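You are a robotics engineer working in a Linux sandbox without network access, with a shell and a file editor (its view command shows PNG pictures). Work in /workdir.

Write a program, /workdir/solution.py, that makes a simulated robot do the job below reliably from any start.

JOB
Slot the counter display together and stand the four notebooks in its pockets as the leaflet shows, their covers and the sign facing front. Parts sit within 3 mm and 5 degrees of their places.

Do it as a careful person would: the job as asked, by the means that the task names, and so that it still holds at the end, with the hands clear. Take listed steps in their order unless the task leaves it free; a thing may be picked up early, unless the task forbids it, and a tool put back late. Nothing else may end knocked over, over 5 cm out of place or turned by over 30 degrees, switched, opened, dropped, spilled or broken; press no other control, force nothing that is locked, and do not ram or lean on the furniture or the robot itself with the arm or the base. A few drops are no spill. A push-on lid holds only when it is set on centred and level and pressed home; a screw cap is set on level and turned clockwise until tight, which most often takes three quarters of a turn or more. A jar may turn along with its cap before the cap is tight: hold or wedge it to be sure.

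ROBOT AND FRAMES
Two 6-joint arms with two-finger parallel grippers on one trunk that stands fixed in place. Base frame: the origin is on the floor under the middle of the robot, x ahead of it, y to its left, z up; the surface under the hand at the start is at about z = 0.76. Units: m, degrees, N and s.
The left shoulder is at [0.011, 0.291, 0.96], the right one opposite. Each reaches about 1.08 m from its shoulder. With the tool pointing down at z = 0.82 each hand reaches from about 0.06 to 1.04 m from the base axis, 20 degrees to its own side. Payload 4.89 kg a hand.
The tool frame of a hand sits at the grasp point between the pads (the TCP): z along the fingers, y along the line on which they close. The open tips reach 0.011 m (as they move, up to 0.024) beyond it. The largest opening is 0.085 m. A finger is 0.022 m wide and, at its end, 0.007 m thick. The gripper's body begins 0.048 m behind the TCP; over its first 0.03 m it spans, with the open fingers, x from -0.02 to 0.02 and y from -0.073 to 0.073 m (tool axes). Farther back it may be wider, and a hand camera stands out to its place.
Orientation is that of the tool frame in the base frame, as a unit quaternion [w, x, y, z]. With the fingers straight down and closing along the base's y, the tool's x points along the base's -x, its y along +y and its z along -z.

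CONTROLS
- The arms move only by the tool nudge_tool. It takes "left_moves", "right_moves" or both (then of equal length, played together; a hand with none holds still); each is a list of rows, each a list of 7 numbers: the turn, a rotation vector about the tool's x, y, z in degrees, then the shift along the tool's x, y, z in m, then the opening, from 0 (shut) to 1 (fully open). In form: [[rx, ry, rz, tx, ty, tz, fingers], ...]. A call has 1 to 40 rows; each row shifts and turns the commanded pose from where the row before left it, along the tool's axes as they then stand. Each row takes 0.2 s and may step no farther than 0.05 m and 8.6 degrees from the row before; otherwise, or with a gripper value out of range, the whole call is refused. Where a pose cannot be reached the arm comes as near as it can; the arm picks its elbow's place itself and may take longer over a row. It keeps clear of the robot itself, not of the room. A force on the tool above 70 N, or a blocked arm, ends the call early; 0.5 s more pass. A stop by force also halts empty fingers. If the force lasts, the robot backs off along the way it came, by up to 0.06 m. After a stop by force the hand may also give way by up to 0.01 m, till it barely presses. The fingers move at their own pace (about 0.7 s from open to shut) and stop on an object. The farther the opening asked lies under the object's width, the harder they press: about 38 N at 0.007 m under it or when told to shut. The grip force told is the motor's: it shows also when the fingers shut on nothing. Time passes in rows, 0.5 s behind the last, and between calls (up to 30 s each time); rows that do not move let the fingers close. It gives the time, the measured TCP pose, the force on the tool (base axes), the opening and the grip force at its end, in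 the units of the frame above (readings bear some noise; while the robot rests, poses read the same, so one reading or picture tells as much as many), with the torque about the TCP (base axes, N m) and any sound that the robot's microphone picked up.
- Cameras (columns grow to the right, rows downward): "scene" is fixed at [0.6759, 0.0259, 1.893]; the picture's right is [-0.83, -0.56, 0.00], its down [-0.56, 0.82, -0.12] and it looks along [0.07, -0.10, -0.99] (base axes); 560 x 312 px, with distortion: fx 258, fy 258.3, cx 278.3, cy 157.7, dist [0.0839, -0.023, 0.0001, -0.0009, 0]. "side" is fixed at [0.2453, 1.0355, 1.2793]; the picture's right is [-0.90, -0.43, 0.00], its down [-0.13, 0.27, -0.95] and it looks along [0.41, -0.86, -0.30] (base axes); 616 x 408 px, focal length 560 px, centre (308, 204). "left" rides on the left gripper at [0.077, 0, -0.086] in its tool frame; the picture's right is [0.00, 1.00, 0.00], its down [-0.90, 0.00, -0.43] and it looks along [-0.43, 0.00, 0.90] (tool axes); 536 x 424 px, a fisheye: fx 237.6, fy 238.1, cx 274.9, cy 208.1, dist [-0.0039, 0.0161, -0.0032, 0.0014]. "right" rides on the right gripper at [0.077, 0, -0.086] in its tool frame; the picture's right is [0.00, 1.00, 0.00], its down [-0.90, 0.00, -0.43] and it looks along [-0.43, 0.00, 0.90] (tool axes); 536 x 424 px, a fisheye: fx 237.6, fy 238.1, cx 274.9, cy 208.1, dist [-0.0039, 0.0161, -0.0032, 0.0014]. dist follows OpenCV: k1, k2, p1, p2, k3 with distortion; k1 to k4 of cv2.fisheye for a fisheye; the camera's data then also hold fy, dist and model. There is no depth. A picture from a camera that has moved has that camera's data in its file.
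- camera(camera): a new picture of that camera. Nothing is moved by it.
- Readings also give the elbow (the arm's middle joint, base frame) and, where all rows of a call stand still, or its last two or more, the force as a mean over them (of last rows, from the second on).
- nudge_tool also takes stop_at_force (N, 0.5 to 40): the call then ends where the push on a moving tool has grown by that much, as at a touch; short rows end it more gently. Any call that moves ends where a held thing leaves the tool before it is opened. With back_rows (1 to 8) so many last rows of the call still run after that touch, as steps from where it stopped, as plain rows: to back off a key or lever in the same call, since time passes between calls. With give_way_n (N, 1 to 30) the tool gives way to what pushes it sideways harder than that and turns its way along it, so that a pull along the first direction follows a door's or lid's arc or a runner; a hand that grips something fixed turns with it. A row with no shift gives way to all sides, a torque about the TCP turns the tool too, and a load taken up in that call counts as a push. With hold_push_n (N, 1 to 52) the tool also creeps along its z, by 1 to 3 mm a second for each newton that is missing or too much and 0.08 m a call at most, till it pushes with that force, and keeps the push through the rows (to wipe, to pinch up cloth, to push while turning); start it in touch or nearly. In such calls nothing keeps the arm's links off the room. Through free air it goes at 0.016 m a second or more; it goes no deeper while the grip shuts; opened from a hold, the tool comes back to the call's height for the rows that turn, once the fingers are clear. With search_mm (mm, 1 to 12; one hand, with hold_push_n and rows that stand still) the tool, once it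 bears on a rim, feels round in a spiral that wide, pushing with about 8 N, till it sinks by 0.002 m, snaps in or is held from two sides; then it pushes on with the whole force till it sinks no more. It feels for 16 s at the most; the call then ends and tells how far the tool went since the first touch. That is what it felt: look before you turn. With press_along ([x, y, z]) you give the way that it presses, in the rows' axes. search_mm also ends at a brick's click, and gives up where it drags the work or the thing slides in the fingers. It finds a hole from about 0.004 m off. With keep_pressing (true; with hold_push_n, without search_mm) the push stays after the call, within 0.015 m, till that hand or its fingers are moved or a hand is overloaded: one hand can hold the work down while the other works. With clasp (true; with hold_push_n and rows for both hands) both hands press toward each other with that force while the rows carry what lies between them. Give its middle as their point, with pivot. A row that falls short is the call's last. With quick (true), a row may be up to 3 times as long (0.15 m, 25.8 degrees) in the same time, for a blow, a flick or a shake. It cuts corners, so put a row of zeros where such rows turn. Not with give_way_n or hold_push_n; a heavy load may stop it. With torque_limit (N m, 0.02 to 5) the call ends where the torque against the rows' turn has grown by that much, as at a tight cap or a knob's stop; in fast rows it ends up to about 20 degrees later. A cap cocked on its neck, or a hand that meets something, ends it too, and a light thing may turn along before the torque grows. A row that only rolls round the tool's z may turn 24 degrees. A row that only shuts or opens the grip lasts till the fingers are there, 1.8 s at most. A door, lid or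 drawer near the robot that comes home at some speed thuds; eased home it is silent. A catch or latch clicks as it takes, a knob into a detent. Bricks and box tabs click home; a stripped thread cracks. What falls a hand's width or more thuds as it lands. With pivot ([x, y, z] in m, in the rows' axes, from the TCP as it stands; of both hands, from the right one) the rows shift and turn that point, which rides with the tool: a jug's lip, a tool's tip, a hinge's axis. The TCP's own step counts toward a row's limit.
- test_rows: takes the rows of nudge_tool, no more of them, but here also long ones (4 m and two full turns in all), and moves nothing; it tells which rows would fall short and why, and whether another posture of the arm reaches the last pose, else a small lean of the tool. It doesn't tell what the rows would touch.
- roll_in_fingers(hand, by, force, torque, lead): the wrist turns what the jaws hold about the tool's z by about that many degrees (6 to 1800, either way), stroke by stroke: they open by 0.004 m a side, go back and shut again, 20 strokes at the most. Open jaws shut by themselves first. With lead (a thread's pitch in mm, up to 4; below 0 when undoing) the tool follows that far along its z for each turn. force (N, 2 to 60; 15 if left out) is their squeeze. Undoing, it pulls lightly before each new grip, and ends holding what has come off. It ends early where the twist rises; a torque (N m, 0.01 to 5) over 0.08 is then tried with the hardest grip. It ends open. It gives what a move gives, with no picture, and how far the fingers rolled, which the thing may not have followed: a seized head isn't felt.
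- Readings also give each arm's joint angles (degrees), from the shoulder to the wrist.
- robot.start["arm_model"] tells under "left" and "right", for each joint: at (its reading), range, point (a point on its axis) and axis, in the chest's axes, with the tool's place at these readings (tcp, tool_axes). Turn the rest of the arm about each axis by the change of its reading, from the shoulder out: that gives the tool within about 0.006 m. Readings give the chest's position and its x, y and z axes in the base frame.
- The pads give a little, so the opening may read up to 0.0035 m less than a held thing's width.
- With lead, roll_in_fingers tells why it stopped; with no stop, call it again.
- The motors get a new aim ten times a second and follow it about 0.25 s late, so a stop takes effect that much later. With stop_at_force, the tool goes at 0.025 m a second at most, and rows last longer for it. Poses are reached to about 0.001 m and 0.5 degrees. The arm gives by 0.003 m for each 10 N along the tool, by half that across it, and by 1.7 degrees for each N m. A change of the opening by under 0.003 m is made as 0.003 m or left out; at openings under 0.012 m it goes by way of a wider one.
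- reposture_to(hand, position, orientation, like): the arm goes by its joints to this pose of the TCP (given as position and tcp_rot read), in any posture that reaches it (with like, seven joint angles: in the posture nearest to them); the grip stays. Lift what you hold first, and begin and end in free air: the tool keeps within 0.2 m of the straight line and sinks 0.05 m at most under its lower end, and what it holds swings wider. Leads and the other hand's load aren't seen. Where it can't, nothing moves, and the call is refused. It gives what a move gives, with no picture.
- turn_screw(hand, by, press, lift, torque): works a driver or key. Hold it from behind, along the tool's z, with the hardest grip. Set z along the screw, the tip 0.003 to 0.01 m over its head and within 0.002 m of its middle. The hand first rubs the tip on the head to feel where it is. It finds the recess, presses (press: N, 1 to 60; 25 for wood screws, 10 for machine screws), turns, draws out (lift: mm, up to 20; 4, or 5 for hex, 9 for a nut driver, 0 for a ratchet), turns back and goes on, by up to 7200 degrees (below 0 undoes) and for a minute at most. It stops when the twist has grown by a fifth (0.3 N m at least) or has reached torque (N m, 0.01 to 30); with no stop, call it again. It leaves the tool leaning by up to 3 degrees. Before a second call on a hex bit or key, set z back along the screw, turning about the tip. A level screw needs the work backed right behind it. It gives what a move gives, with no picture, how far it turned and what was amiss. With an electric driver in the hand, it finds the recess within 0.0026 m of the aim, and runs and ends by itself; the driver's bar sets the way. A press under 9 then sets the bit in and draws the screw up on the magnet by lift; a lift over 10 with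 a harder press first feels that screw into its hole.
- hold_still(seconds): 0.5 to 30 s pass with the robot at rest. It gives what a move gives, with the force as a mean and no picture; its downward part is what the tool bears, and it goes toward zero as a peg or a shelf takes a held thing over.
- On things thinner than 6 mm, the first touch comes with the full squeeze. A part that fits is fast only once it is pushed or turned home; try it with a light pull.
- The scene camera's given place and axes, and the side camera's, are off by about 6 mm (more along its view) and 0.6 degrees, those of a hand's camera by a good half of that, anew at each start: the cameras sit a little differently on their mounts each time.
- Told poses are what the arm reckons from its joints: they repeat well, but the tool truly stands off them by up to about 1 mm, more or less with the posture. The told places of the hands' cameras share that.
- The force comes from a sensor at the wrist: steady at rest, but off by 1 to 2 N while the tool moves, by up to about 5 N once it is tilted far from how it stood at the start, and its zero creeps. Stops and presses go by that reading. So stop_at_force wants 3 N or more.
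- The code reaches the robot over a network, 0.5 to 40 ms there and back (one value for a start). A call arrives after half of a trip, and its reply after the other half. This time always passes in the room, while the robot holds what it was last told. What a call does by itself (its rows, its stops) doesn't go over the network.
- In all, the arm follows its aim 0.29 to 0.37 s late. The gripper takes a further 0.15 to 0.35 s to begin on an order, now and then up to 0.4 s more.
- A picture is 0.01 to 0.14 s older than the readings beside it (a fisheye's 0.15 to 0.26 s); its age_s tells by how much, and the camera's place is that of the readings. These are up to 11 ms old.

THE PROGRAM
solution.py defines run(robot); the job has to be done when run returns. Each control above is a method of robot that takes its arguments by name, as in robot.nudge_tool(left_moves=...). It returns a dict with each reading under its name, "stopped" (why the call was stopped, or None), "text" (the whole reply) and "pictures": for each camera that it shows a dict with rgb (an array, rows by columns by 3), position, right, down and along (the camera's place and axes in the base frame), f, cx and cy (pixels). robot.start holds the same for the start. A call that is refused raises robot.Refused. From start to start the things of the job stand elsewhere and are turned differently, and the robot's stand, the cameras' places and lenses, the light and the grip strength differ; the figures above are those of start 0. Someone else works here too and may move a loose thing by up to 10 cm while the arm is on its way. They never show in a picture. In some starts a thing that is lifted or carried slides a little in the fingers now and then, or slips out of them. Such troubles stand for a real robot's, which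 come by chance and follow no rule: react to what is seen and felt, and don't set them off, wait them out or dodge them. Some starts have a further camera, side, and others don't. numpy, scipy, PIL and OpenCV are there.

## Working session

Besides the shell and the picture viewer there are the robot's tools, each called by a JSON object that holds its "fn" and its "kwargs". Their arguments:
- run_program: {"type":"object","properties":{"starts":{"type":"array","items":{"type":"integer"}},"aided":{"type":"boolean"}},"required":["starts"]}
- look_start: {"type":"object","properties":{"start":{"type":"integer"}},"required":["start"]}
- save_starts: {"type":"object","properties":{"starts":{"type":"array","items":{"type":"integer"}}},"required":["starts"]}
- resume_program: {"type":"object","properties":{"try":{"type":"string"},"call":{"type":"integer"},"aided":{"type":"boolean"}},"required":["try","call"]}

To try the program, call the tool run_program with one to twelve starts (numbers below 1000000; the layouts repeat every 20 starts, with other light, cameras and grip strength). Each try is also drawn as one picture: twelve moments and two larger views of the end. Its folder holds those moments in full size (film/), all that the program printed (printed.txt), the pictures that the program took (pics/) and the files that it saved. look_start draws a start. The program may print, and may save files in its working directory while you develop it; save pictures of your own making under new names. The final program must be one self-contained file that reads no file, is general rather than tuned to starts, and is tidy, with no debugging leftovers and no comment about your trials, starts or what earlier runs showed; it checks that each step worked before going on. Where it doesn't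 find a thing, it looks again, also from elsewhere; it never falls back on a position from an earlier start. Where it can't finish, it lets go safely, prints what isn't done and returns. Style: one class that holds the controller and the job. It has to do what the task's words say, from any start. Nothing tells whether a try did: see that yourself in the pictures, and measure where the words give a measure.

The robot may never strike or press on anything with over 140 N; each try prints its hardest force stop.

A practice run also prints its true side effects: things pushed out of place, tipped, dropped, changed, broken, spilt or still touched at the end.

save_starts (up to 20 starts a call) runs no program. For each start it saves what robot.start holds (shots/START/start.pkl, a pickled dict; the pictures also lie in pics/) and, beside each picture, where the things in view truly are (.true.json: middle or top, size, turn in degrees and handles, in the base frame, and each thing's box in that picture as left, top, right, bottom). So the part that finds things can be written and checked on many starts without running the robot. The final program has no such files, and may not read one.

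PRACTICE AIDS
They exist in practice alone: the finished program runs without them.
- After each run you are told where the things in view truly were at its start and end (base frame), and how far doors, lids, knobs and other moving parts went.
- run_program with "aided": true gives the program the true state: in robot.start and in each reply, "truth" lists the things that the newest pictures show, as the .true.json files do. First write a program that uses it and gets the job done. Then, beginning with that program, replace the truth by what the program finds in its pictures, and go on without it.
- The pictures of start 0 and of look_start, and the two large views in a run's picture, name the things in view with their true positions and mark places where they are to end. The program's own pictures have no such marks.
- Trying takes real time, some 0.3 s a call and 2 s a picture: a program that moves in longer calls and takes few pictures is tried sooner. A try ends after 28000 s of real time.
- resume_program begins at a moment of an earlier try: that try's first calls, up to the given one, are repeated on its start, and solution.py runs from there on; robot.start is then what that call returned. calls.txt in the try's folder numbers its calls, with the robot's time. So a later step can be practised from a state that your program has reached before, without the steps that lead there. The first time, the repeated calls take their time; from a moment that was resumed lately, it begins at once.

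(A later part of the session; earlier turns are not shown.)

```bash
cd /workdir && cat src/d_ctl.py
```

```text
# ---------------------------------------------------------------- the controller and the job

CAMERA_AIM = unit(np.array([-0.3, 0.0, 0.95]))
FINGER_ROOM = 13 * MM
LEAST_ROOM = 8.4 * MM
FAIR_MATCH = 0.45
GOOD_MATCH = 0.55
DETOUR_COST = 0.6
ATTEMPTS = 4
AIM_GAINS = np.repeat((0.6, 0.3), 3)
PARKED = {hand: shift(0.45, 0.36 * SIDE[hand], 1.12) @ DOWN for hand in HANDS}
NOWHERE = np.array([[0.0, 0.0, -9.0, 0.0]])
STILL = np.eye(4)[None]
NoWay = LookupError


class DisplayBuilder:
    """Drives both arms and builds the display. A step that fails raises RuntimeError."""

    def __init__(self, robot):
        self.robot = robot
        self.reading = robot.start
        self.troubles = (RuntimeError, NoWay, robot.Refused)
        chest = frame(robot.start["chest position"], np.array(robot.start["chest axes"]).T)
        self.arms = {hand: arm_geometry(robot.start["arm_model"][hand], chest) for hand in HANDS}
        self.aim = {hand: self.tool(hand) for hand in HANDS}
        self.opening = {hand: FULL_GAP for hand in HANDS}
        self.held = {hand: None for hand in HANDS}
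        self.mounts = {hand: Record(pose=np.eye(4), on=None) for hand in HANDS}
        self.cameras = {hand: inverse(self.tool(hand)) @ camera_pose(robot.start["pictures"][hand])
                        for hand in HANDS}
        self.poor_views = []
        self.table = TABLE
        self.bodies = []
        self.build_kit()

    def build_kit(self):
        """The base, the racks, and the parts with their seats in the racks and in the display.

        A seat has the part's pose in it, the height at which the part enters it, the play that
        the part has there, and whether its mouth has to be felt for. A snug seat also has the
        part's corners to press on: one for any hand, or one for the left and one for the right."""
        def body(name, shape, **more):
            return Record(name=name, shape=shape, on=None, pose=np.eye(4), support=0.0, **more)

        def seat(on, pose, mouth, play, narrow=False, corners=()):
            return Record(on=on, pose=pose, mouth=mouth * MM, hover=(mouth + 20) * MM, play=play,
                          narrow=narrow,
                          corners=[Record(place=shift(x * MM, 0, z * MM), outward=way) for x, z, way in corners])

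        def rack(name, heading, half_width, half_length, height, rows, half_gap):
            made = body(name, rack_shape(half_width, half_length, height, rows, half_gap), heading=heading)
            made.seats = [seat(made, shift(0, y * MM, RACK_FLOOR * MM), height - RACK_FLOOR,
                               spread((1.5, 0.3, 0.2), (1.2, 0.1, 0.2)), narrow=True) for y in rows]
            return made

        def part(name, shape, start, home):
            made = body(name, shape, seat=start, home=home, grasps=face_grasps(shape),
                        thickness=2 * shape.high[1], done=False)
            made.on, made.pose = start.on, start.pose
            return made

        self.base = base = body("base", base_shape(), heading=0)
        self.racks = [rack("panel rack", -90, 85, 99, 30, (-75, -25, 25, 75), 2.5),
                      rack("notebook rack", -90, 50, 99, 43, (-75, -25, 25, 75), 4),
                      rack("cheek rack", 0, 33, 64, 26, (-40, 0, 40), 2.5)]
        panel_seats, notebook_seats, cheek_seats = (made.seats for made in self.racks)
        cheek, across, close = cheek_shape(), turn("z", -90), spread(0.3, (0.7, 0.2, 0.2))
        cheeks = [part(name + " cheek", cheek, start,
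                       seat(base, shift(0, y * MM, (BASE_TOP - TAB) * MM), TAB, close, narrow=True,
                            corners=[(14.4, 96, -1)]))
                  for name, start, y in zip(("left", "middle", "right"), cheek_seats[::-1], CHEEK_PLACES)]
        panels = [part(name, panel_shape(name), start,
                       seat(base, shift(CHEEK_SLOTS[name][0] * MM, 0, BASE_TOP * MM) @ across, mouth, close,
                            corners=[(112 * way, PANEL_HEIGHTS[name], way) for way in (-1, 1)]))
                  for name, start, mouth in zip(PANEL_HEIGHTS, panel_seats, (47, 59, 71, 80))]
        notebooks = {colour: part(colour + " notebook", notebook_shape(colour), start,
                                  seat(base, frame(np.array(POCKETS[colour]) * MM) @ across, mouth,
                                       spread((1.5, 1.5, 0.3), (2, 0.3, 1))))
                     for colour, start, mouth in zip(("green", "purple", "red", "orange"), notebook_seats,
                                                     (80, 75, 80, 75))}
        self.panels = panels
        self.parts = cheeks + panels[:3] + [notebooks[colour] for colour in POCKETS] + panels[3:]

    # ------------------------------------------------------------ readings

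    def tool(self, hand):
        axes = Rotation.from_quat(np.roll(self.reading[hand + "_tcp_rot"], -1)).as_matrix()
        return frame(self.reading[hand + "_position"], axes)

    def joints(self, hand):
        return np.array(self.reading[hand + "_joint angles"])[self.arms[hand].used] * DEG

    def gap(self, hand):
        return float(np.clip(self.reading[hand + "_finger_gap"], 0, FULL_GAP))

    def force(self, hand):
        return np.array(self.reading[hand + "_ft_force"])

    def robot_balls(self, hand, tool=None, gap=None):
        """Balls of an arm and its hand, as they stand or with the tool at another pose."""
        arm = self.arms[hand]
        joints = self.joints(hand)[None] if tool is None else solve_joints(arm, tool[None])[0]
        tool = self.tool(hand) if tool is None else tool
        balls = gripper_balls(round(self.gap(hand), 3) if gap is None else gap)
        return np.concatenate([placed(tool, balls), forward(arm, joints)[1][0]])

    def in_the_way(self, hand, tool, gap):
        """The balls of the robot that may hide things from a hand's camera."""
        own = gripper_balls(round(gap, 3))
        own = placed(tool, own[own[:, 0] < 0.05])
        return np.concatenate([own + (0, 0, 0, MM), self.robot_balls(OTHER[hand]) + (0, 0, 0, 2 * MM)])

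    def look(self, hand):
        picture = self.robot.camera(camera=hand)["pictures"][hand]
        return make_view(picture, self.mounts[hand], self.in_the_way(hand, self.tool(hand), self.gap(hand)))

    def imagine(self, hand, tool):
        """The view, without a picture, that an open hand would have from a pose."""
        return Record(lens=self.robot.start["pictures"][hand], told=tool @ self.cameras[hand],
                      mount=self.mounts[hand], slack=np.eye(4), balls=self.in_the_way(hand, tool, FULL_GAP))

    # ------------------------------------------------------------ motion

    def rows(self, hand, poses):
        """Rows that take a hand through poses."""
        steps = [to_step(inverse(first) @ last) for first, last in zip([self.aim[hand]] + poses, poses)]
        opening = min(1.0, self.opening[hand] / FULL_GAP)
        return [[float(value) for value in (*step[3:] / DEG, *step[:3], opening)] for step in steps]

    def follow(self, hand, goal, at_rest):
        """Keep track of the robot's commanded pose, from which rows count, and of the held part."""
        stopped, tool = self.reading["stopped"], self.tool(hand)
        if stopped and "row's line" in stopped:
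            way = unit(goal[:3, 3] - self.aim[hand][:3, 3])
            goal = frame(goal[:3, 3] + way * (way @ (tool - goal)[:3, 3]), goal[:3, :3])
        elif stopped:
            goal = tool
        elif at_rest:
            error = to_step(inverse(goal) @ tool)
            goal = goal @ to_pose(error * np.where(np.abs(error) > spread(2, 0.8), 1, AIM_GAINS))
        self.aim[hand] = goal
        if self.held[hand]:
            self.held[hand].part.pose = tool @ self.held[hand].pose

    def send(self, paths, **options):
        """Move each hand through its poses, one row each; give the reason if the robot stopped early."""
        count = max(map(len, paths.values()))
        for first in range(0, count, 40):
            pieces = {hand: poses[first:first + 40] for hand, poses in paths.items()}
            moves = {hand + "_moves": self.rows(hand, poses) for hand, poses in pieces.items()}
            self.reading = self.robot.nudge_tool(**moves, **options)
            for hand, poses in pieces.items():
                self.follow(hand, poses[-1], first + 40 >= count)
            if self.reading["stopped"]:
                break
        return self.reading["stopped"]

    def lines(self, goals, step=0.02, rest=2, **options):
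        """Move each hand straight to its goal."""
        distance, angle = np.max([apart(self.aim[hand], goal) for hand, goal in goals.items()], 0)
        count = int(np.ceil(max(distance / step, angle / 5, 1e-6)))
        shares = np.minimum(1, np.arange(1, count + rest + 1) / count)
        return self.send({hand: [between(self.aim[hand], goal, share) for share in shares]
                          for hand, goal in goals.items()}, **options)

    def line(self, hand, goal, step=0.02, rest=2, **options):
        return self.lines({hand: goal}, step, rest, **options)

    def set_fingers(self, hand, opening):
        if abs(opening - self.opening[hand]) > MM:
            self.opening[hand] = opening
            self.send({hand: [self.aim[hand]] * 3})

    def clearances(self, hand, joints, gap, other, ignore=None):
        """For each set of joint angles, the distances from the arm and its load to each body,
        the table, the leaflet behind the base, and the other arm's balls."""
        carried, hold = gripper_balls(gap), self.held[hand]
        if hold:
            rim = hold.part.shape.skin[np.abs(hold.part.shape.skin[:, 1, 1]) < 0.5, 0]
            points = np.concatenate([rim[::2], hold.part.shape.skin[::23, 0]])
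            carried, ignore = np.r_[carried, placed(hold.pose, np.insert(points, 3, 2 * MM, 1))], hold.part
        tools, links = forward(self.arms[hand], joints)
        balls = np.concatenate([placed(tools, carried), links], 1)
        x, y, z = np.moveaxis(carry(inverse(self.base.pose), balls[..., :3]), -1, 0)
        leaflet = np.max([(0.135 + 0.45 * z - x) * 0.9, np.abs(y) - 0.27, z - 0.3], 0)
        return np.stack([body_clearance(balls, body) for body in self.bodies if body is not ignore]
                        + [(z - balls[..., 3]).min(1), (leaflet - balls[..., 3]).min(1),
                           ball_clearance(balls, other) / 2], 1)

    def route(self, hand, goal, gap):
        """Joint angles of the corners of a free way from where the hand is to the goal.

        The way keeps a margin from everything, which may shrink toward an end that is tight."""
        arm, other = self.arms[hand], self.robot_balls(OTHER[hand])
        poses = np.array([self.aim[hand], goal])
        ends = solve_joints(arm, poses)[0]
        at_ends = self.clearances(hand, ends, gap, other)
        at_ends -= 0.2 * np.abs(at_ends) + MM

        def free(joints):
            away = cdist(forward(arm, joints)[0][:, :3, 3], poses[:, :3, 3])
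            needed = np.minimum(0.02, (at_ends + 0.08 * away[..., None]).min(1))
            return np.all(self.clearances(hand, joints, gap, other) >= needed, 1)

        def free_between(first, last):
            line = np.linspace(first, last, 2 + int(np.linalg.norm((first - last) * LEVERS) / 0.008))
            return free(line[len(line) // 8::4]).all() and free(line).all()

        def samples(count=60):
            chance = np.random.default_rng(0)
            for size in (0.5, 0.8, 1, 0.3) * 4:
                share = np.clip(chance.uniform(-0.5, 1.5, (count, 1)), 0, 1)
                tools = forward(arm, ends[0] + share * (ends[1] - ends[0]))[0]
                ways = chance.normal((-0.04, 0, 0.1), (0.1, 0.14, 0.07), (count, 3))
                tools[:, :3, 3] += size * ways * (chance.random((count, 3)) < (0.5, 0.5, 0.9))
                turns = size * chance.normal(0, 0.3, (count, 3)) * (chance.random((count, 1)) < 0.3)
                joints, ease = solve_joints(arm, tools @ to_pose(np.c_[0 * turns, turns]))
                yield from joints[(ease > 8) & free(joints)]

        way = list(ends) if free_between(*ends) else find_way(*ends, samples(), free_between)
        if way is None:
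            raise NoWay(f"the {hand} hand finds no free way")
        return way

    def travel(self, hand, goal, opening=None, **options):
        """Move round obstacles to a pose, slowing at the corners.

        The fingers open on the way, but they close only at its end."""
        opening = self.opening[hand] if opening is None else opening
        pace = 0.025 if self.held[hand] else 0.036
        for _ in range(3):
            distance, angle = apart(self.aim[hand], goal)
            if distance < 0.5 * MM and angle < 0.2:
                break
            corners = self.route(hand, goal, round(max(self.gap(hand), opening), 3))
            poses = []
            for first, last in zip(corners, corners[1:]):
                fine = forward(self.arms[hand], np.linspace(first, last, 9))[0]
                distance, angle = np.max(list(map(apart, fine[:-1], fine[1:])), 0) * 8
                count = int(max(distance / pace, angle / 6)) + 4
                speeds = np.minimum(3, np.minimum(np.arange(count) + 0.5, count - 0.5 - np.arange(count)))
                shares = np.cumsum(speeds)[:, None] / speeds.sum()
                poses += list(forward(self.arms[hand], first + shares * (last - first))[0])
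            self.opening[hand] = max(opening, self.opening[hand])
            stopped = self.send({hand: poses + [goal] * 3}, **options)
            self.check_hold(hand)
            if stopped:
                raise RuntimeError(f"the {hand} hand was stopped on its way: {stopped}")
        if apart(self.aim[hand], goal)[0] > 5 * MM:
            raise NoWay(f"the {hand} hand does not reach its goal")
        self.set_fingers(hand, opening)

    def park(self, hand):
        """Take a hand aside; if it is boxed in, the other one makes room first."""
        try:
            self.travel(hand, PARKED[hand])
        except NoWay:
            self.travel(OTHER[hand], PARKED[OTHER[hand]])
            self.travel(hand, PARKED[hand])

    def check_hold(self, hand):
        hold = self.held[hand]
        if hold and abs(self.gap(hand) - hold.part.thickness) > 2.5 * MM:
            self.held[hand] = None
            raise RuntimeError(f"the {hold.part.name} left the fingers")

    # ------------------------------------------------------------ looking

    def viewpoints(self, hand, target, cost, others):
        """Free tool poses whose camera looks at the target, the cheapest first.

        cost is given the tool poses, the directions from the target to the camera, and the
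        camera's distances. Places near a view that has just proved poor come late."""
        yaw, lean, side, distance = lattice(around(120, 15), np.arange(-60, 31, 10), around(45, 15),
                                            (0.19, 0.23, 0.28, 0.34)).T
        axes = Rotation.from_euler("ZYX", np.c_[yaw, lean, side], degrees=True).as_matrix()
        tools = np.tile(np.eye(4), (len(axes), 1, 1))
        tools[:, :3, :3] = axes @ DOWN[:3, :3]
        outward = -tools[:, :3, :3] @ CAMERA_AIM
        eyes = target + outward * distance[:, None]
        tools[:, :3, 3] = eyes - tools[:, :3, :3] @ self.cameras[hand][:3, 3]
        joints, ease = solve_joints(self.arms[hand], tools)
        costs = (cost(tools, outward, distance) + np.maximum(0, 30 - ease) / 60
                 + np.maximum(0, 65 * DEG - joints[:, 3]))
        for view in self.poor_views:
            costs += np.linalg.norm(eyes - view.told[:3, 3], axis=1) < 0.08
        for index in np.argsort(costs):
            if ease[index] > 15 and self.clearances(hand, joints[index][None], FULL_GAP, others).min() > 0.025:
                yield tools[index]

    def go_to_first(self, hand, poses):
        """Go, with open fingers, to the first of the poses that the hand finds a way to."""
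        for pose in islice(poses, 6):
            try:
                return self.travel(hand, pose, FULL_GAP)
            except NoWay:
                continue
        raise NoWay(f"the {hand} hand finds no place to look from")

    def look_at(self, hand, target, wish, distance):
        """Take a picture of a point, with the tool turned about as wished."""
        def cost(tools, _, distances):
            return turned(tools, wish) + 4 * np.abs(distances - distance)

        self.go_to_first(hand, self.viewpoints(hand, target, cost, self.robot_balls(OTHER[hand])))
        return self.look(hand)

    def find(self, views, body, near=None):
        """Search the table for the base or a rack with its parts; give how well it matches."""
        members = family(body, self.bodies)
        others = [other for other in self.bodies if all(other is not member for member in members)]
        spots = lattice(np.arange(0.45, 1.11, 0.015), np.arange(-0.7, 0.71, 0.015))
        if near is not None:
            spots = spots[np.linalg.norm(spots - near[:2], axis=1) < 0.2]
        for other in others:
            probes = np.insert(spots, 2, TABLE + 4 * MM, 1)
            local = carry(inverse(other.pose), probes)
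            spots = spots[np.min([solid_distance(block, local) for block in other.shape.solids], 0) > 0.015]
        points = np.concatenate([carry(inverse(body.pose) @ m.pose, m.shape.skin[:, 0]) for m in members])
        colours = np.concatenate([m.shape.colours for m in members])
        pick = np.nonzero(~np.isin(colours, ("white", "any")) & (points[:, 2] > 10 * MM))[0]
        pick = np.random.default_rng(0).permutation(pick)[:120]
        poses = np.tile(turn("z", body.heading), (len(spots), 1, 1))
        poses[:, :3, 3] = np.insert(spots, 2, TABLE, 1)
        rough = sum(look_up(view, view.tints, [view.names.index(c) for c in colours[pick]],
                            points[pick], poses).mean(1) for view in views)
        trials = []
        for _ in range(3):
            centre = spots[rough.argmax()]
            rough = np.where(np.linalg.norm(spots - centre, axis=1) < 0.08, -1, rough)
            for yaw in around(60, 12):
                relocate(body, shift(*centre, self.table) @ turn("z", body.heading + yaw), self.bodies)
                steps = lattice(around(0.048, 0.008), around(0.048, 0.008), [0], [0], [0], [0])
                trials.append((search(views, body, self.bodies, steps, coarse=True), body.pose))
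        results = []
        for _, pose in sorted(trials, key=lambda trial: -trial[0])[:5]:
            relocate(body, pose, self.bodies)
            self.shuffle(views, body, 0.012, 9, coarse=True)
            results.append((self.shuffle(views, body, 0.004, 3), body.pose))
        score, pose = max(results, key=lambda result: result[0])
        relocate(body, pose, self.bodies)
        return score

    def shuffle(self, views, body, reach, angle, coarse=False):
        """Search about the present place of a thing that stands on the table."""
        steps = lattice(around(reach, reach / 3), around(reach, reach / 3), [0], [0], [0],
                        around(angle, angle / 3) * DEG)
        return search(views, body, self.bodies, steps, coarse=coarse)

    def freedoms(self, body):
        """How far a thing on the table, and each part in it, may be from where it is expected."""
        heading = np.arctan2(body.pose[1, 0], body.pose[0, 0]) / DEG
        level = shift(*body.pose[:2, 3], self.table) @ turn("z", heading)
        return ([(body, spread((5, 5, 1), (0.15, 0.15, 3)), level)]
                + [(part, part.seat.play, part.seat.pose) for part in family(body, self.bodies)[1:]])

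    def match(self, views, members):
        return agreement(views, members, self.bodies, STILL).mean()

    def fit(self, views, holder, free, reaches):
        """Fit a holder and its parts to the edges; a part that does not fit may be leaning."""
        members = family(holder, self.bodies)
        refine(views, members, self.bodies, free, reaches)
        doubtful = [part for part in members[1:] if part.support < 0.5 and part.shape.high[2] > 0.1]
        for part in doubtful:
            part.pose = holder.pose @ part.seat.pose
            leans = np.outer(around(3 * part.seat.play[3], 0.3 * DEG), np.eye(6)[3])
            search(views, part, self.bodies, leans, shift(z=0.01))
        if doubtful:
            refine(views, members, self.bodies, free, reaches)

    def locate(self, views, body):
        """Bring the place of the base or a rack up to date; tell whether the views show it."""
        members = family(body, self.bodies)
        before = [member.pose for member in members]
        for effort in range(3):
            if effort == 1:
                self.shuffle(views, body, 0.012, 6, coarse=True)
            elif effort == 2:
                self.find(views, body, near=body.pose[:3, 3])
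            self.shuffle(views, body, 0.003, 0.9)
            self.fit(views, body, self.freedoms(body), (3, 2, 1.5, 1.5))
            if self.match(views, members) > GOOD_MATCH:
                return True
            for member, pose in zip(members, before):
                member.pose = pose
        return False

    def survey(self):
        """Find the base and the racks from above, from further places if need be."""
        for hand in HANDS:
            start = self.aim[hand]
            self.line(hand, frame(np.r_[start[:2, 3], max(1.15, start[2, 3])], start[:3, :3]), 0.03, 0)
        missing = [self.base] + self.racks
        for x, y, lean in ((0.58, 0.24, -10), (0.65, 0.4, 0), (0.5, 0.15, -20)):
            for hand in HANDS:
                self.line(hand, shift(x, y * SIDE[hand], 1.15) @ turn("y", lean) @ DOWN, 0.03, 4)
            views = [self.look(hand) for hand in HANDS]
            for body in list(missing):
                members = family(body, self.parts)
                self.bodies += members
                if self.find(views, body) > FAIR_MATCH:
                    missing = [other for other in missing if other is not body]
                else:
                    del self.bodies[-len(members):]
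            if not missing:
                return views
        raise RuntimeError("not found: " + ", ".join(body.name for body in missing))

    def calibrate(self, hand):
        """Work out how the camera sits on the hand from several views of the base."""
        base, mount, views = self.base, self.mounts[hand], []
        side = SIDE[hand]
        for yaw, lean, tilt in ((0, 0, 0), (0, -35, 0), (-70 * side, -10, 0), (-20 * side, 0, -30 * side),
                                (0, 10, 20 * side), (60 * side, 0, 0)):
            wish = turn("z", yaw) @ turn("y", lean) @ turn("x", tilt) @ DOWN
            views.append(self.look_at(hand, carry(base.pose, (0, 0, BASE_TOP * MM)), wish, 0.22))
        self.shuffle(views, base, 0.009, 2, coarse=True)
        level = frame(np.r_[base.pose[:2, 3], TABLE], base.pose[:3, :3])
        free = [(mount, spread(4, 0.4), np.eye(4)), (base, spread((10, 10, 2), (0.1, 0.1, 2)), level)]
        refine(views, [base], self.bodies, free, (8, 6, 4, 3))
        free += [(view, spread(0.3, 0.05), np.eye(4)) for view in views]
        refine(views, [base], self.bodies, free, (2, 1.5, 1.5))
        if base.support < 0.5:
            mount.pose = np.eye(4)
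            self.find(views[-1:], base, near=base.pose[:3, 3])
            raise RuntimeError(f"the {hand} camera does not see the base clearly")
        self.table = base.pose[2, 3]
        self.park(hand)

    # ------------------------------------------------------------ choosing a grasp

    def stand_off(self, part, grasp):
        """The tool pose, in the part's frame, from which the open fingers slide onto it."""
        skin = carry(inverse(grasp), part.shape.skin[:, 0])
        depth = 0.024 - skin[np.abs(skin[:, 0]) < 0.016, 2].min()
        return grasp @ shift(z=-depth - 0.012)

    def sweep(self, part, pose, grasp, rise):
        """Tool poses on the way onto a part at a pose, and up with it."""
        tool, stand_off = pose @ grasp, pose @ self.stand_off(part, grasp)
        return np.array([between(tool, stand_off, share) for share in (0, 0.25, 0.5, 1)]
                        + [shift(z=rise * share) @ tool for share in (0.3, 0.6, 1)])

    def plan_grasp(self, part, seat):
        """The hand and the grasp that serve best both where the part is and in the given seat."""
        grasps, shares = part.grasps
        goal, rise, gap = seat.on.pose @ seat.pose, part.seat.hover, part.thickness + FINGER_ROOM
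        plain = (3 * np.maximum(0, 0.65 - shares) + 0.5 * np.arccos(-grasps[:, 2, 2].clip(-1, 1))
                 + 0.5 * np.abs(grasps[:, 0, 3]) / part.shape.high[0])
        costs = []
        for hand in HANDS:
            stations = (part.pose, shift(z=rise) @ part.pose, goal, shift(z=seat.hover) @ goal)
            solved = [solve_joints(self.arms[hand], station @ grasps) for station in stations]
            ease = np.min([ease for _, ease in solved], 0)
            roll = np.max([np.abs(joints[:, 5]) for joints, _ in solved], 0)
            cost = plain + np.maximum(0, 35 - ease) / 25 + 0.03 * roll ** 2
            cost += 0.2 * (SIDE[hand] * (part.pose[1, 3] - goal[1, 3]) < 0)
            costs.append(np.where((ease > 10) & (grasps[:, 2, 2] < 0.01), cost, np.inf))
        costs = np.concatenate(costs)
        order = np.argsort(costs)[:np.isfinite(costs).sum()]
        others = [body for body in self.bodies if body is not part]
        best = Record(cost=np.inf)
        for first in range(0, len(order), 100):
            batch = order[first:first + 100]
            if costs[batch[0]] > best.cost:
                break
            room = np.full(len(batch), 8 * MM)
            for pose in (part.pose, goal):
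                balls = placed(pose @ grasps[batch % len(grasps)], gripper_balls(gap))
                for body in others:
                    if np.linalg.norm(body.pose[:2, 3] - pose[:2, 3]) < 0.35:
                        room = np.minimum(room, body_clearance(balls, body, 8 * MM))
            for index, least in zip(batch, room):
                if least > 3 * MM and costs[index] + 60 * (8 * MM - least) < best.cost:
                    hand, grasp = HANDS[index // len(grasps)], grasps[index % len(grasps)]
                    tools = np.concatenate([self.sweep(part, part.pose, grasp, rise),
                                            self.sweep(part, goal, grasp, seat.hover)])
                    joints, ease = solve_joints(self.arms[hand], tools)
                    found = self.clearances(hand, joints, gap, NOWHERE, part).min(0)
                    least = min(least, found[:-2].min(), found[-2] + 0.03)
                    cost = costs[index] + 60 * (8 * MM - least)
                    if least > 3 * MM and ease.min() > 10 and cost < best.cost:
                        best = Record(cost=cost, hand=hand, grasp=grasp)
        return best
```

```bash
cd /workdir && cat src/e_job.py
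```

```text
    def plan_detour(self, part):
        """A move within the part's rack that makes the part easier to take, if one is worth it."""
        best = Record(cost=self.plan_grasp(part, part.home).cost - DETOUR_COST, mover=None)
        if best.cost < 0 or part.on is self.base:
            return best
        neighbours = family(part.on, self.bodies)[1:]
        free = [seat for seat in part.on.seats if all(other.seat is not seat for other in neighbours)]
        for mover in neighbours if free else ():
            cost = self.plan_grasp(mover, free[0]).cost
            before = mover.seat, mover.pose
            mover.seat, mover.pose = free[0], part.on.pose @ free[0].pose
            cost += self.plan_grasp(part, part.home).cost
            mover.seat, mover.pose = before
            if cost < best.cost:
                best = Record(cost=cost, mover=mover, seat=free[0])
        return best

    # ------------------------------------------------------------ taking a part

    def post_watch(self, hand, seat):
        """Bring the other hand to where it sees the held part's face as the part enters the seat.

        A tall part is watched from further off and more squarely."""
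        hold, goal, watcher = self.held[hand], seat.on.pose @ seat.pose, OTHER[hand]
        tools = self.sweep(hold.part, goal, inverse(hold.pose), seat.hover)[[0, 3, 6]]
        others = np.concatenate([self.robot_balls(hand, tool) for tool in tools])
        extra = max(0.0, 1.5 * hold.part.shape.high[2] - 0.23)

        def cost(tools, outward, distances):
            return (2 * np.abs(outward[:, 2] - 0.55 + 2 * extra) + 4 * np.abs(distances - 0.23 - extra)
                    + 3 * np.maximum(0, 0.7 - np.abs(outward @ goal[:3, 1])) + 0.3 * turned(tools, DOWN))

        target = goal[:3, 3] + UP * (seat.mouth + 0.01 + extra)
        tools = list(islice(self.viewpoints(watcher, target, cost, others), 60))
        costs = [vagueness(self.imagine(watcher, tool), hold.part, self.bodies) * (1 + rank / 120)
                 for rank, tool in enumerate(tools)]
        self.go_to_first(watcher, (tools[index] for index in np.argsort(costs)))

    def approach(self, part, seat):
        """Bring a hand before the part, following the part if it has been moved."""
        for _ in range(5):
            plan = self.plan_grasp(part, seat)
            if not np.isfinite(plan.cost):
                raise RuntimeError(f"no grasp brings the {part.name} to its place")
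            hand, grasp, planned = plan.hand, plan.grasp, part.pose
            tool = planned @ grasp
            self.park(OTHER[hand])
            view = self.look_at(hand, tool[:3, 3] - 0.03 * UP, tool, 0.28)
            if not self.locate([view], part.on):
                self.seek(hand, part.on)
            if apart(planned, part.pose)[0] > 0.012:
                continue
            planned, above = part.pose, self.aim[hand]
            self.set_fingers(hand, part.thickness + FINGER_ROOM)
            self.travel(hand, planned @ self.stand_off(part, grasp), stop_at_force=12)
            if self.locate([self.look(hand)], part.on) and apart(planned, part.pose)[0] < 5 * MM:
                return hand, grasp
            self.travel(hand, above, stop_at_force=12)
        raise RuntimeError(f"the {part.name} is not where the hand can take it")

    def seek(self, hand, body):
        """Look for the base or a rack from higher up and from other sides."""
        for yaw, lean in ((0, 0), (-40 * SIDE[hand], -20), (30 * SIDE[hand], -30)):
            view = self.look_at(hand, body.pose[:3, 3], turn("z", yaw) @ turn("y", lean) @ DOWN, 0.34)
            if self.locate([view], body):
                return
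        raise RuntimeError(f"the {body.name} is not to be found")

    def grip(self, part, seat):
        """Close a hand on a part; give that hand."""
        hand, grasp = self.approach(part, seat)
        stand_off = part.pose @ self.stand_off(part, grasp)
        self.line(hand, stand_off, 0.006)
        blocked = self.line(hand, part.pose @ grasp, 0.005, stop_at_force=6)
        if not blocked:
            self.set_fingers(hand, 0.0)
        if blocked or abs(self.gap(hand) - part.thickness) > 2 * MM:
            self.set_fingers(hand, part.thickness + FINGER_ROOM)
            self.line(hand, stand_off, 0.01)
            raise RuntimeError(f"the fingers missed the {part.name}")
        self.held[hand] = Record(part=part, grasp=grasp, pose=inverse(grasp))
        part.on = None
        return hand

    def pick(self, part, seat):
        """Take a part and lift it clear; give the hand that holds it."""
        hand = self.grip(part, seat)
        self.line(hand, shift(z=part.seat.hover) @ self.aim[hand], 0.004)
        self.check_hold(hand)
        return hand

    # ------------------------------------------------------------ setting a part

    def measure_hold(self, hand, seat):
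        """Measure, with both cameras, how the held part stands to what it is to be set in."""
        hold, holder = self.held[hand], seat.on
        part = hold.part
        views = own, watching = self.look(hand), self.look(OTHER[hand])
        self.check_hold(hand)
        if self.match(views, family(holder, self.bodies)) < FAIR_MATCH and not self.locate(views, holder):
            self.seek(OTHER[hand], holder)
            raise RuntimeError(f"the {holder.name} is not where it was")
        for reach, angle in ((0, 0), (6 * MM, 4), (0.024, 24)):
            if reach:
                steps = lattice(around(reach, reach / 6), [0], around(reach, reach / 6), [0],
                                around(angle, angle / 8) * DEG, [0])
                search(views, part, self.bodies, steps, inverse(hold.pose), coarse=True)
            free = self.freedoms(holder) + [(part, spread((5, 0.5, 5), (0.3, 4, 0.3)), part.pose),
                                            (watching, spread(1.5, 0.3), np.eye(4))]
            refine(views, family(holder, self.bodies) + [part], self.bodies, free, (4, 3, 2, 1.5, 1.5))
            if part.support > 0.55 and agreement([watching], [part], self.bodies, STILL)[1, 0] > 0.33:
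                hold.pose = inverse(self.tool(hand)) @ part.pose
                return
            part.pose = self.tool(hand) @ hold.pose
        self.poor_views.append(watching)
        raise RuntimeError(f"the {part.name} does not show in the fingers")

    def offset(self, part, seat, height=0.0):
        """How far the ends of the part's foot are from their places: along, across and in height."""
        foot = np.outer((-1, 1), (part.shape.high[0], 0, 0))
        goal = seat.on.pose @ seat.pose @ shift(z=height)
        return np.abs(carry(inverse(goal) @ part.pose, foot) - foot).max(0)

    def height(self, part, seat):
        return (inverse(seat.on.pose @ seat.pose) @ part.pose)[2, 3]

    def over(self, hand, seat, height, aside=(0, 0)):
        """The tool pose that has the held part at a height over its seat."""
        return seat.on.pose @ seat.pose @ shift(*aside, height) @ inverse(self.held[hand].pose)

    def align(self, hand, seat):
        """Bring the held part just over the mouth of its seat."""
        part, height = self.held[hand].part, seat.mouth + 3 * MM
        for _ in range(6):
            self.measure_hold(hand, seat)
            off = self.offset(part, seat, height)
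            if np.all(off < (1.5 * MM, 1.0 * MM, 2.5 * MM)):
                return
            if np.hypot(*off[:2]) > 8 * MM:
                self.travel(hand, self.over(hand, seat, seat.hover))
            else:
                self.line(hand, self.over(hand, seat, height), 0.005, stop_at_force=6)
        if np.any(off > 3 * MM):
            raise RuntimeError(f"the {part.name} does not come over its place")

    def lower(self, hand, seat, level, force):
        """Let the held part down to a level in its seat, or till it bears that force."""
        part, start = self.held[hand].part, self.aim[hand]
        height = self.height(part, seat)
        levels = [height]
        while levels[-1] > level or len(levels) < 2:
            careful = levels[-1] > seat.mouth - 4 * MM or levels[-1] < 3 * MM
            levels.append(levels[-1] - (1 if careful else 2.5) * MM)
        self.send({hand: [shift(z=step - height) @ start for step in levels[1:]]}, stop_at_force=force)
        self.check_hold(hand)

    def enter(self, hand, seat):
        """Bring the held part's foot into the mouth of its seat, feeling for it if need be."""
        part = self.held[hand].part
        self.lower(hand, seat, seat.mouth - 8 * MM, 4)
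        if seat.narrow and self.height(part, seat) > seat.mouth - 2.5 * MM:
            down = [float(value) for value in -self.aim[hand][2, :3]]
            self.send({hand: [self.aim[hand]] * 2}, hold_push_n=10, search_mm=2.5, press_along=down)
            self.check_hold(hand)
        return self.height(part, seat) < seat.mouth - 2.5 * MM

    def push_in(self, hand, seat):
        """Push the held part into a snug seat; tell whether it would stand there by itself."""
        self.lower(hand, seat, -2 * MM, 13)
        return self.height(self.held[hand].part, seat) < seat.mouth - 8 * MM

    def get_past(self, hand, seat):
        """Step round the top of a wall that the held part has landed on, and back to the middle."""
        part = self.held[hand].part
        landed = self.height(part, seat)
        for aside in np.array([(2.5, 0), (-2.5, 0), (0, 1.5), (0, -1.5)]) * MM:
            self.line(hand, self.over(hand, seat, landed + 7 * MM, aside), 0.003, stop_at_force=6)
            self.lower(hand, seat, landed - 11 * MM, 4)
            if self.height(part, seat) < landed - 8 * MM:
                self.line(hand, self.over(hand, seat, self.height(part, seat)), stop_at_force=4)
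                return True
        return False

    def let_down(self, hand, seat):
        """Let the held part down onto the floor of a loose seat."""
        part = self.held[hand].part
        for _ in range(3):
            self.lower(hand, seat, -8 * MM, 4)
            if self.height(part, seat) < 2.5 * MM:
                return True
            if seat.narrow or not self.get_past(hand, seat):
                break
        return False

    def insert(self, hand, seat):
        part = self.held[hand].part
        self.travel(hand, self.over(hand, seat, seat.hover))
        self.post_watch(hand, seat)
        sink = self.push_in if seat.corners else self.let_down
        for _ in range(3):
            self.align(hand, seat)
            if self.enter(hand, seat) and sink(hand, seat):
                return
            rise = seat.mouth + 6 * MM - self.height(part, seat)
            if self.line(hand, shift(z=rise) @ self.aim[hand], 0.003, stop_at_force=4) and seat.corners:
                return
        raise RuntimeError(f"the {part.name} does not go into the {seat.on.name}")

    def release(self, hand, seat):
        hold = self.held[hand]
        part = hold.part
        self.held[hand] = None
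        part.on, part.seat = seat.on, seat
        self.set_fingers(hand, part.thickness + LEAST_ROOM)
        away = self.aim[hand] @ inverse(hold.grasp) @ self.stand_off(part, hold.grasp)
        if all(self.line(hand, away @ shift(z=-0.01), 0.005, 3, stop_at_force=force) for force in (4, 4, 8)):
            raise RuntimeError(f"the fingers do not come off the {part.name}")

    def pressing_way(self, hand, part, corner, rise):
        """Free tool poses that bring the shut finger tips before, over and onto a part's corner.

        The hand leans only in the part's plane, so that it does not push the part over;
        an upright hand bears on the top edge beside the corner."""
        place = part.seat.on.pose @ part.seat.pose @ corner.place
        upright = frame(axes=inverse(part.seat.pose)[:3, :3])
        options = lattice((0, 12, 20, 28, 34, 40), (0, -3, -5), around(90, 30))
        tools = np.array([place @ shift(y=across * MM) @ turn("y", lean * corner.outward)
                          @ shift(x=(0.04 * lean if lean else -20) * corner.outward * MM) @ upright
                          @ turn("z", -yaw * SIDE[hand]) @ DOWN @ shift(z=-finger_tip(0))
                          for lean, across, yaw in options])
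        ways = np.array([shift(z=rise) @ tools @ shift(z=-0.03), shift(z=rise) @ tools, tools])
        joints, ease = solve_joints(self.arms[hand], np.concatenate(ways))
        room = self.clearances(hand, joints, 0.0, self.robot_balls(OTHER[hand]), part).min(1)
        room = np.where(ease > 15, room, 0).reshape(3, -1).min(0)
        if room.max() < 3 * MM:
            raise NoWay(f"the {hand} hand cannot press on the {part.name}")
        costs = np.abs(options - (12, 0, 10)) @ (1, 1, 0.1) + 8 * np.maximum(0, 7 - room / MM)
        return ways[:, np.where(room < 3 * MM, np.inf, costs).argmin()]

    def press(self, tools, depth):
        """Aim that far under the tool poses; tell whether each hand comes to bear at its pose."""
        goals = {hand: shift(z=-depth) @ tool for hand, tool in tools.items()}
        if not self.lines(goals, 0.003, stop_at_force=40):
            self.aim.update(goals)
        return all(-5 * MM < (inverse(tool) @ self.tool(hand))[2, 3] / tool[2, 2] < MM
                   for hand, tool in tools.items())

    def press_home(self, part, first="left"):
        """Press a part straight down, a panel at both ends at once, till it stands on the base."""
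        rise, before, over, tools = max(0.0, self.height(part, part.seat)) + 0.018, {}, {}, {}
        corners = dict(zip(HANDS if len(part.seat.corners) == 2 else [first], part.seat.corners))
        for hand in sorted(corners, key=lambda hand: hand != first):
            before[hand], over[hand], tools[hand] = self.pressing_way(hand, part, corners[hand], rise)
            self.set_fingers(hand, 0.0)
            self.travel(hand, before[hand])
        blocked = self.lines(over, 0.005, stop_at_force=5)
        home = not blocked and any(self.press(tools, depth) for depth in (0.009, 0.015))
        self.lines(over, 0.005, 0)
        self.lines(before, 0.01)
        if not home:
            raise RuntimeError(f"the {part.name} does not go home")
        part.pose = part.seat.on.pose @ part.seat.pose

    def seated(self, views, part):
        """Whether the views show the part in its seat."""
        holder = part.seat.on
        part.pose = place = holder.pose @ part.seat.pose
        free = [entry for entry in self.freedoms(holder) if entry[0] is not part]
        free.append((part, spread((2, 2, 1), (3, 1, 2)), part.seat.pose))
        free += [(view, spread(1.5, 0.3), np.eye(4)) for view in views[1:]]
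        self.fit(views, holder, free, (4, 3, 2, 1.5))
        place, middle = holder.pose @ part.seat.pose, frame((part.shape.low + part.shape.high) / 2)
        distance, angle = apart(place @ middle, part.pose @ middle)
        if part.support > 0.5 and distance < 2.8 * MM and angle < 4.5:
            return True
        part.pose = place
        return False

    def confirm(self, hand, part):
        """Whether the part stands in its seat; it is looked at from several sides before a no."""
        holder = part.seat.on
        target = carry(holder.pose @ part.seat.pose, (0, 0, 0.6 * part.shape.high[2]))
        self.park(OTHER[hand])
        for yaw in (-35, 10, -65):
            wish = turn("z", yaw * SIDE[hand]) @ turn("y", -25) @ DOWN
            view = self.look_at(hand, target, wish, max(0.25, 1.5 * part.shape.high[2]))
            if self.locate([view], holder) and self.seated([view], part):
                return True
            self.poor_views.append(view)
        return False

    def retrieve(self, part, seat):
        raise NoWay(f"the {part.name} is lost")

    def move(self, part, seat):
        """Take a part to a seat, from where the last attempt left it, and check that it stands there."""
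        hand = next((hand for hand in HANDS if self.held[hand]), None)
        if hand is None and part.on is None:
            self.retrieve(part, seat)
        if hand is None and part.seat is seat and seat.corners:
            hand = "right"
            self.seek(hand, seat.on)
        else:
            hand = hand or self.pick(part, seat)
            self.insert(hand, seat)
            self.release(hand, seat)
        if seat.corners:
            self.park(OTHER[hand])
            self.press_home(part, hand)
        elif self.seated([self.look(hand), self.look(OTHER[hand])], part):
            return
        if not self.confirm(hand, part):
            raise RuntimeError(f"the {part.name} does not sit right")

    def persist(self, step, *arguments):
        """Carry out a step, with further attempts if it fails."""
        self.poor_views = []
        for attempts_left in range(ATTEMPTS)[::-1]:
            try:
                return step(*arguments)
            except self.troubles as trouble:
                if not attempts_left:
                    raise
                print(f"{trouble}; trying again")

    # ------------------------------------------------------------ the job

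    def prepare(self):
        views = self.survey()
        for hand in HANDS:
            self.persist(self.calibrate, hand)
        for rack in self.racks:
            self.locate(views, rack)

    def settle(self):
        """Press all panels home once more, since each that goes in may lift those before it."""
        for panel in self.panels[2::-1]:
            panel.done = False
            self.persist(self.press_home, panel)
            panel.done = True

    def build(self):
        self.prepare()
        for part in self.parts:
            if part.done:
                continue
            detour = self.plan_detour(part)
            if detour.mover:
                self.persist(self.move, detour.mover, detour.seat)
            self.persist(self.move, part, part.home)
            part.done = True
        self.settle()

    def put_down(self, hand):
        """Set the held part back where it came from, else on whatever is under it."""
        part = self.held[hand].part
        try:
            self.insert(hand, part.seat)
        except self.troubles:
            self.line(hand, shift(z=self.table - part.pose[2, 3]) @ self.aim[hand], 0.003, stop_at_force=4)
        if self.held[hand]:
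            self.release(hand, part.seat)

    def withdraw(self):
        for hand in sorted(HANDS, key=lambda hand: not self.held[hand]):
            try:
                if self.held[hand]:
                    self.put_down(hand)
                self.park(hand)
            except self.troubles as trouble:
                print(trouble)

    def work(self):
        try:
            self.build()
        except self.troubles as trouble:
            print(f"Giving up: {trouble}.")
        self.withdraw()
        undone = [part.name for part in self.parts if not part.done]
        print("Not in place: " + ", ".join(undone) if undone else "The display is complete.")


def run(robot):
    DisplayBuilder(robot).work()
```

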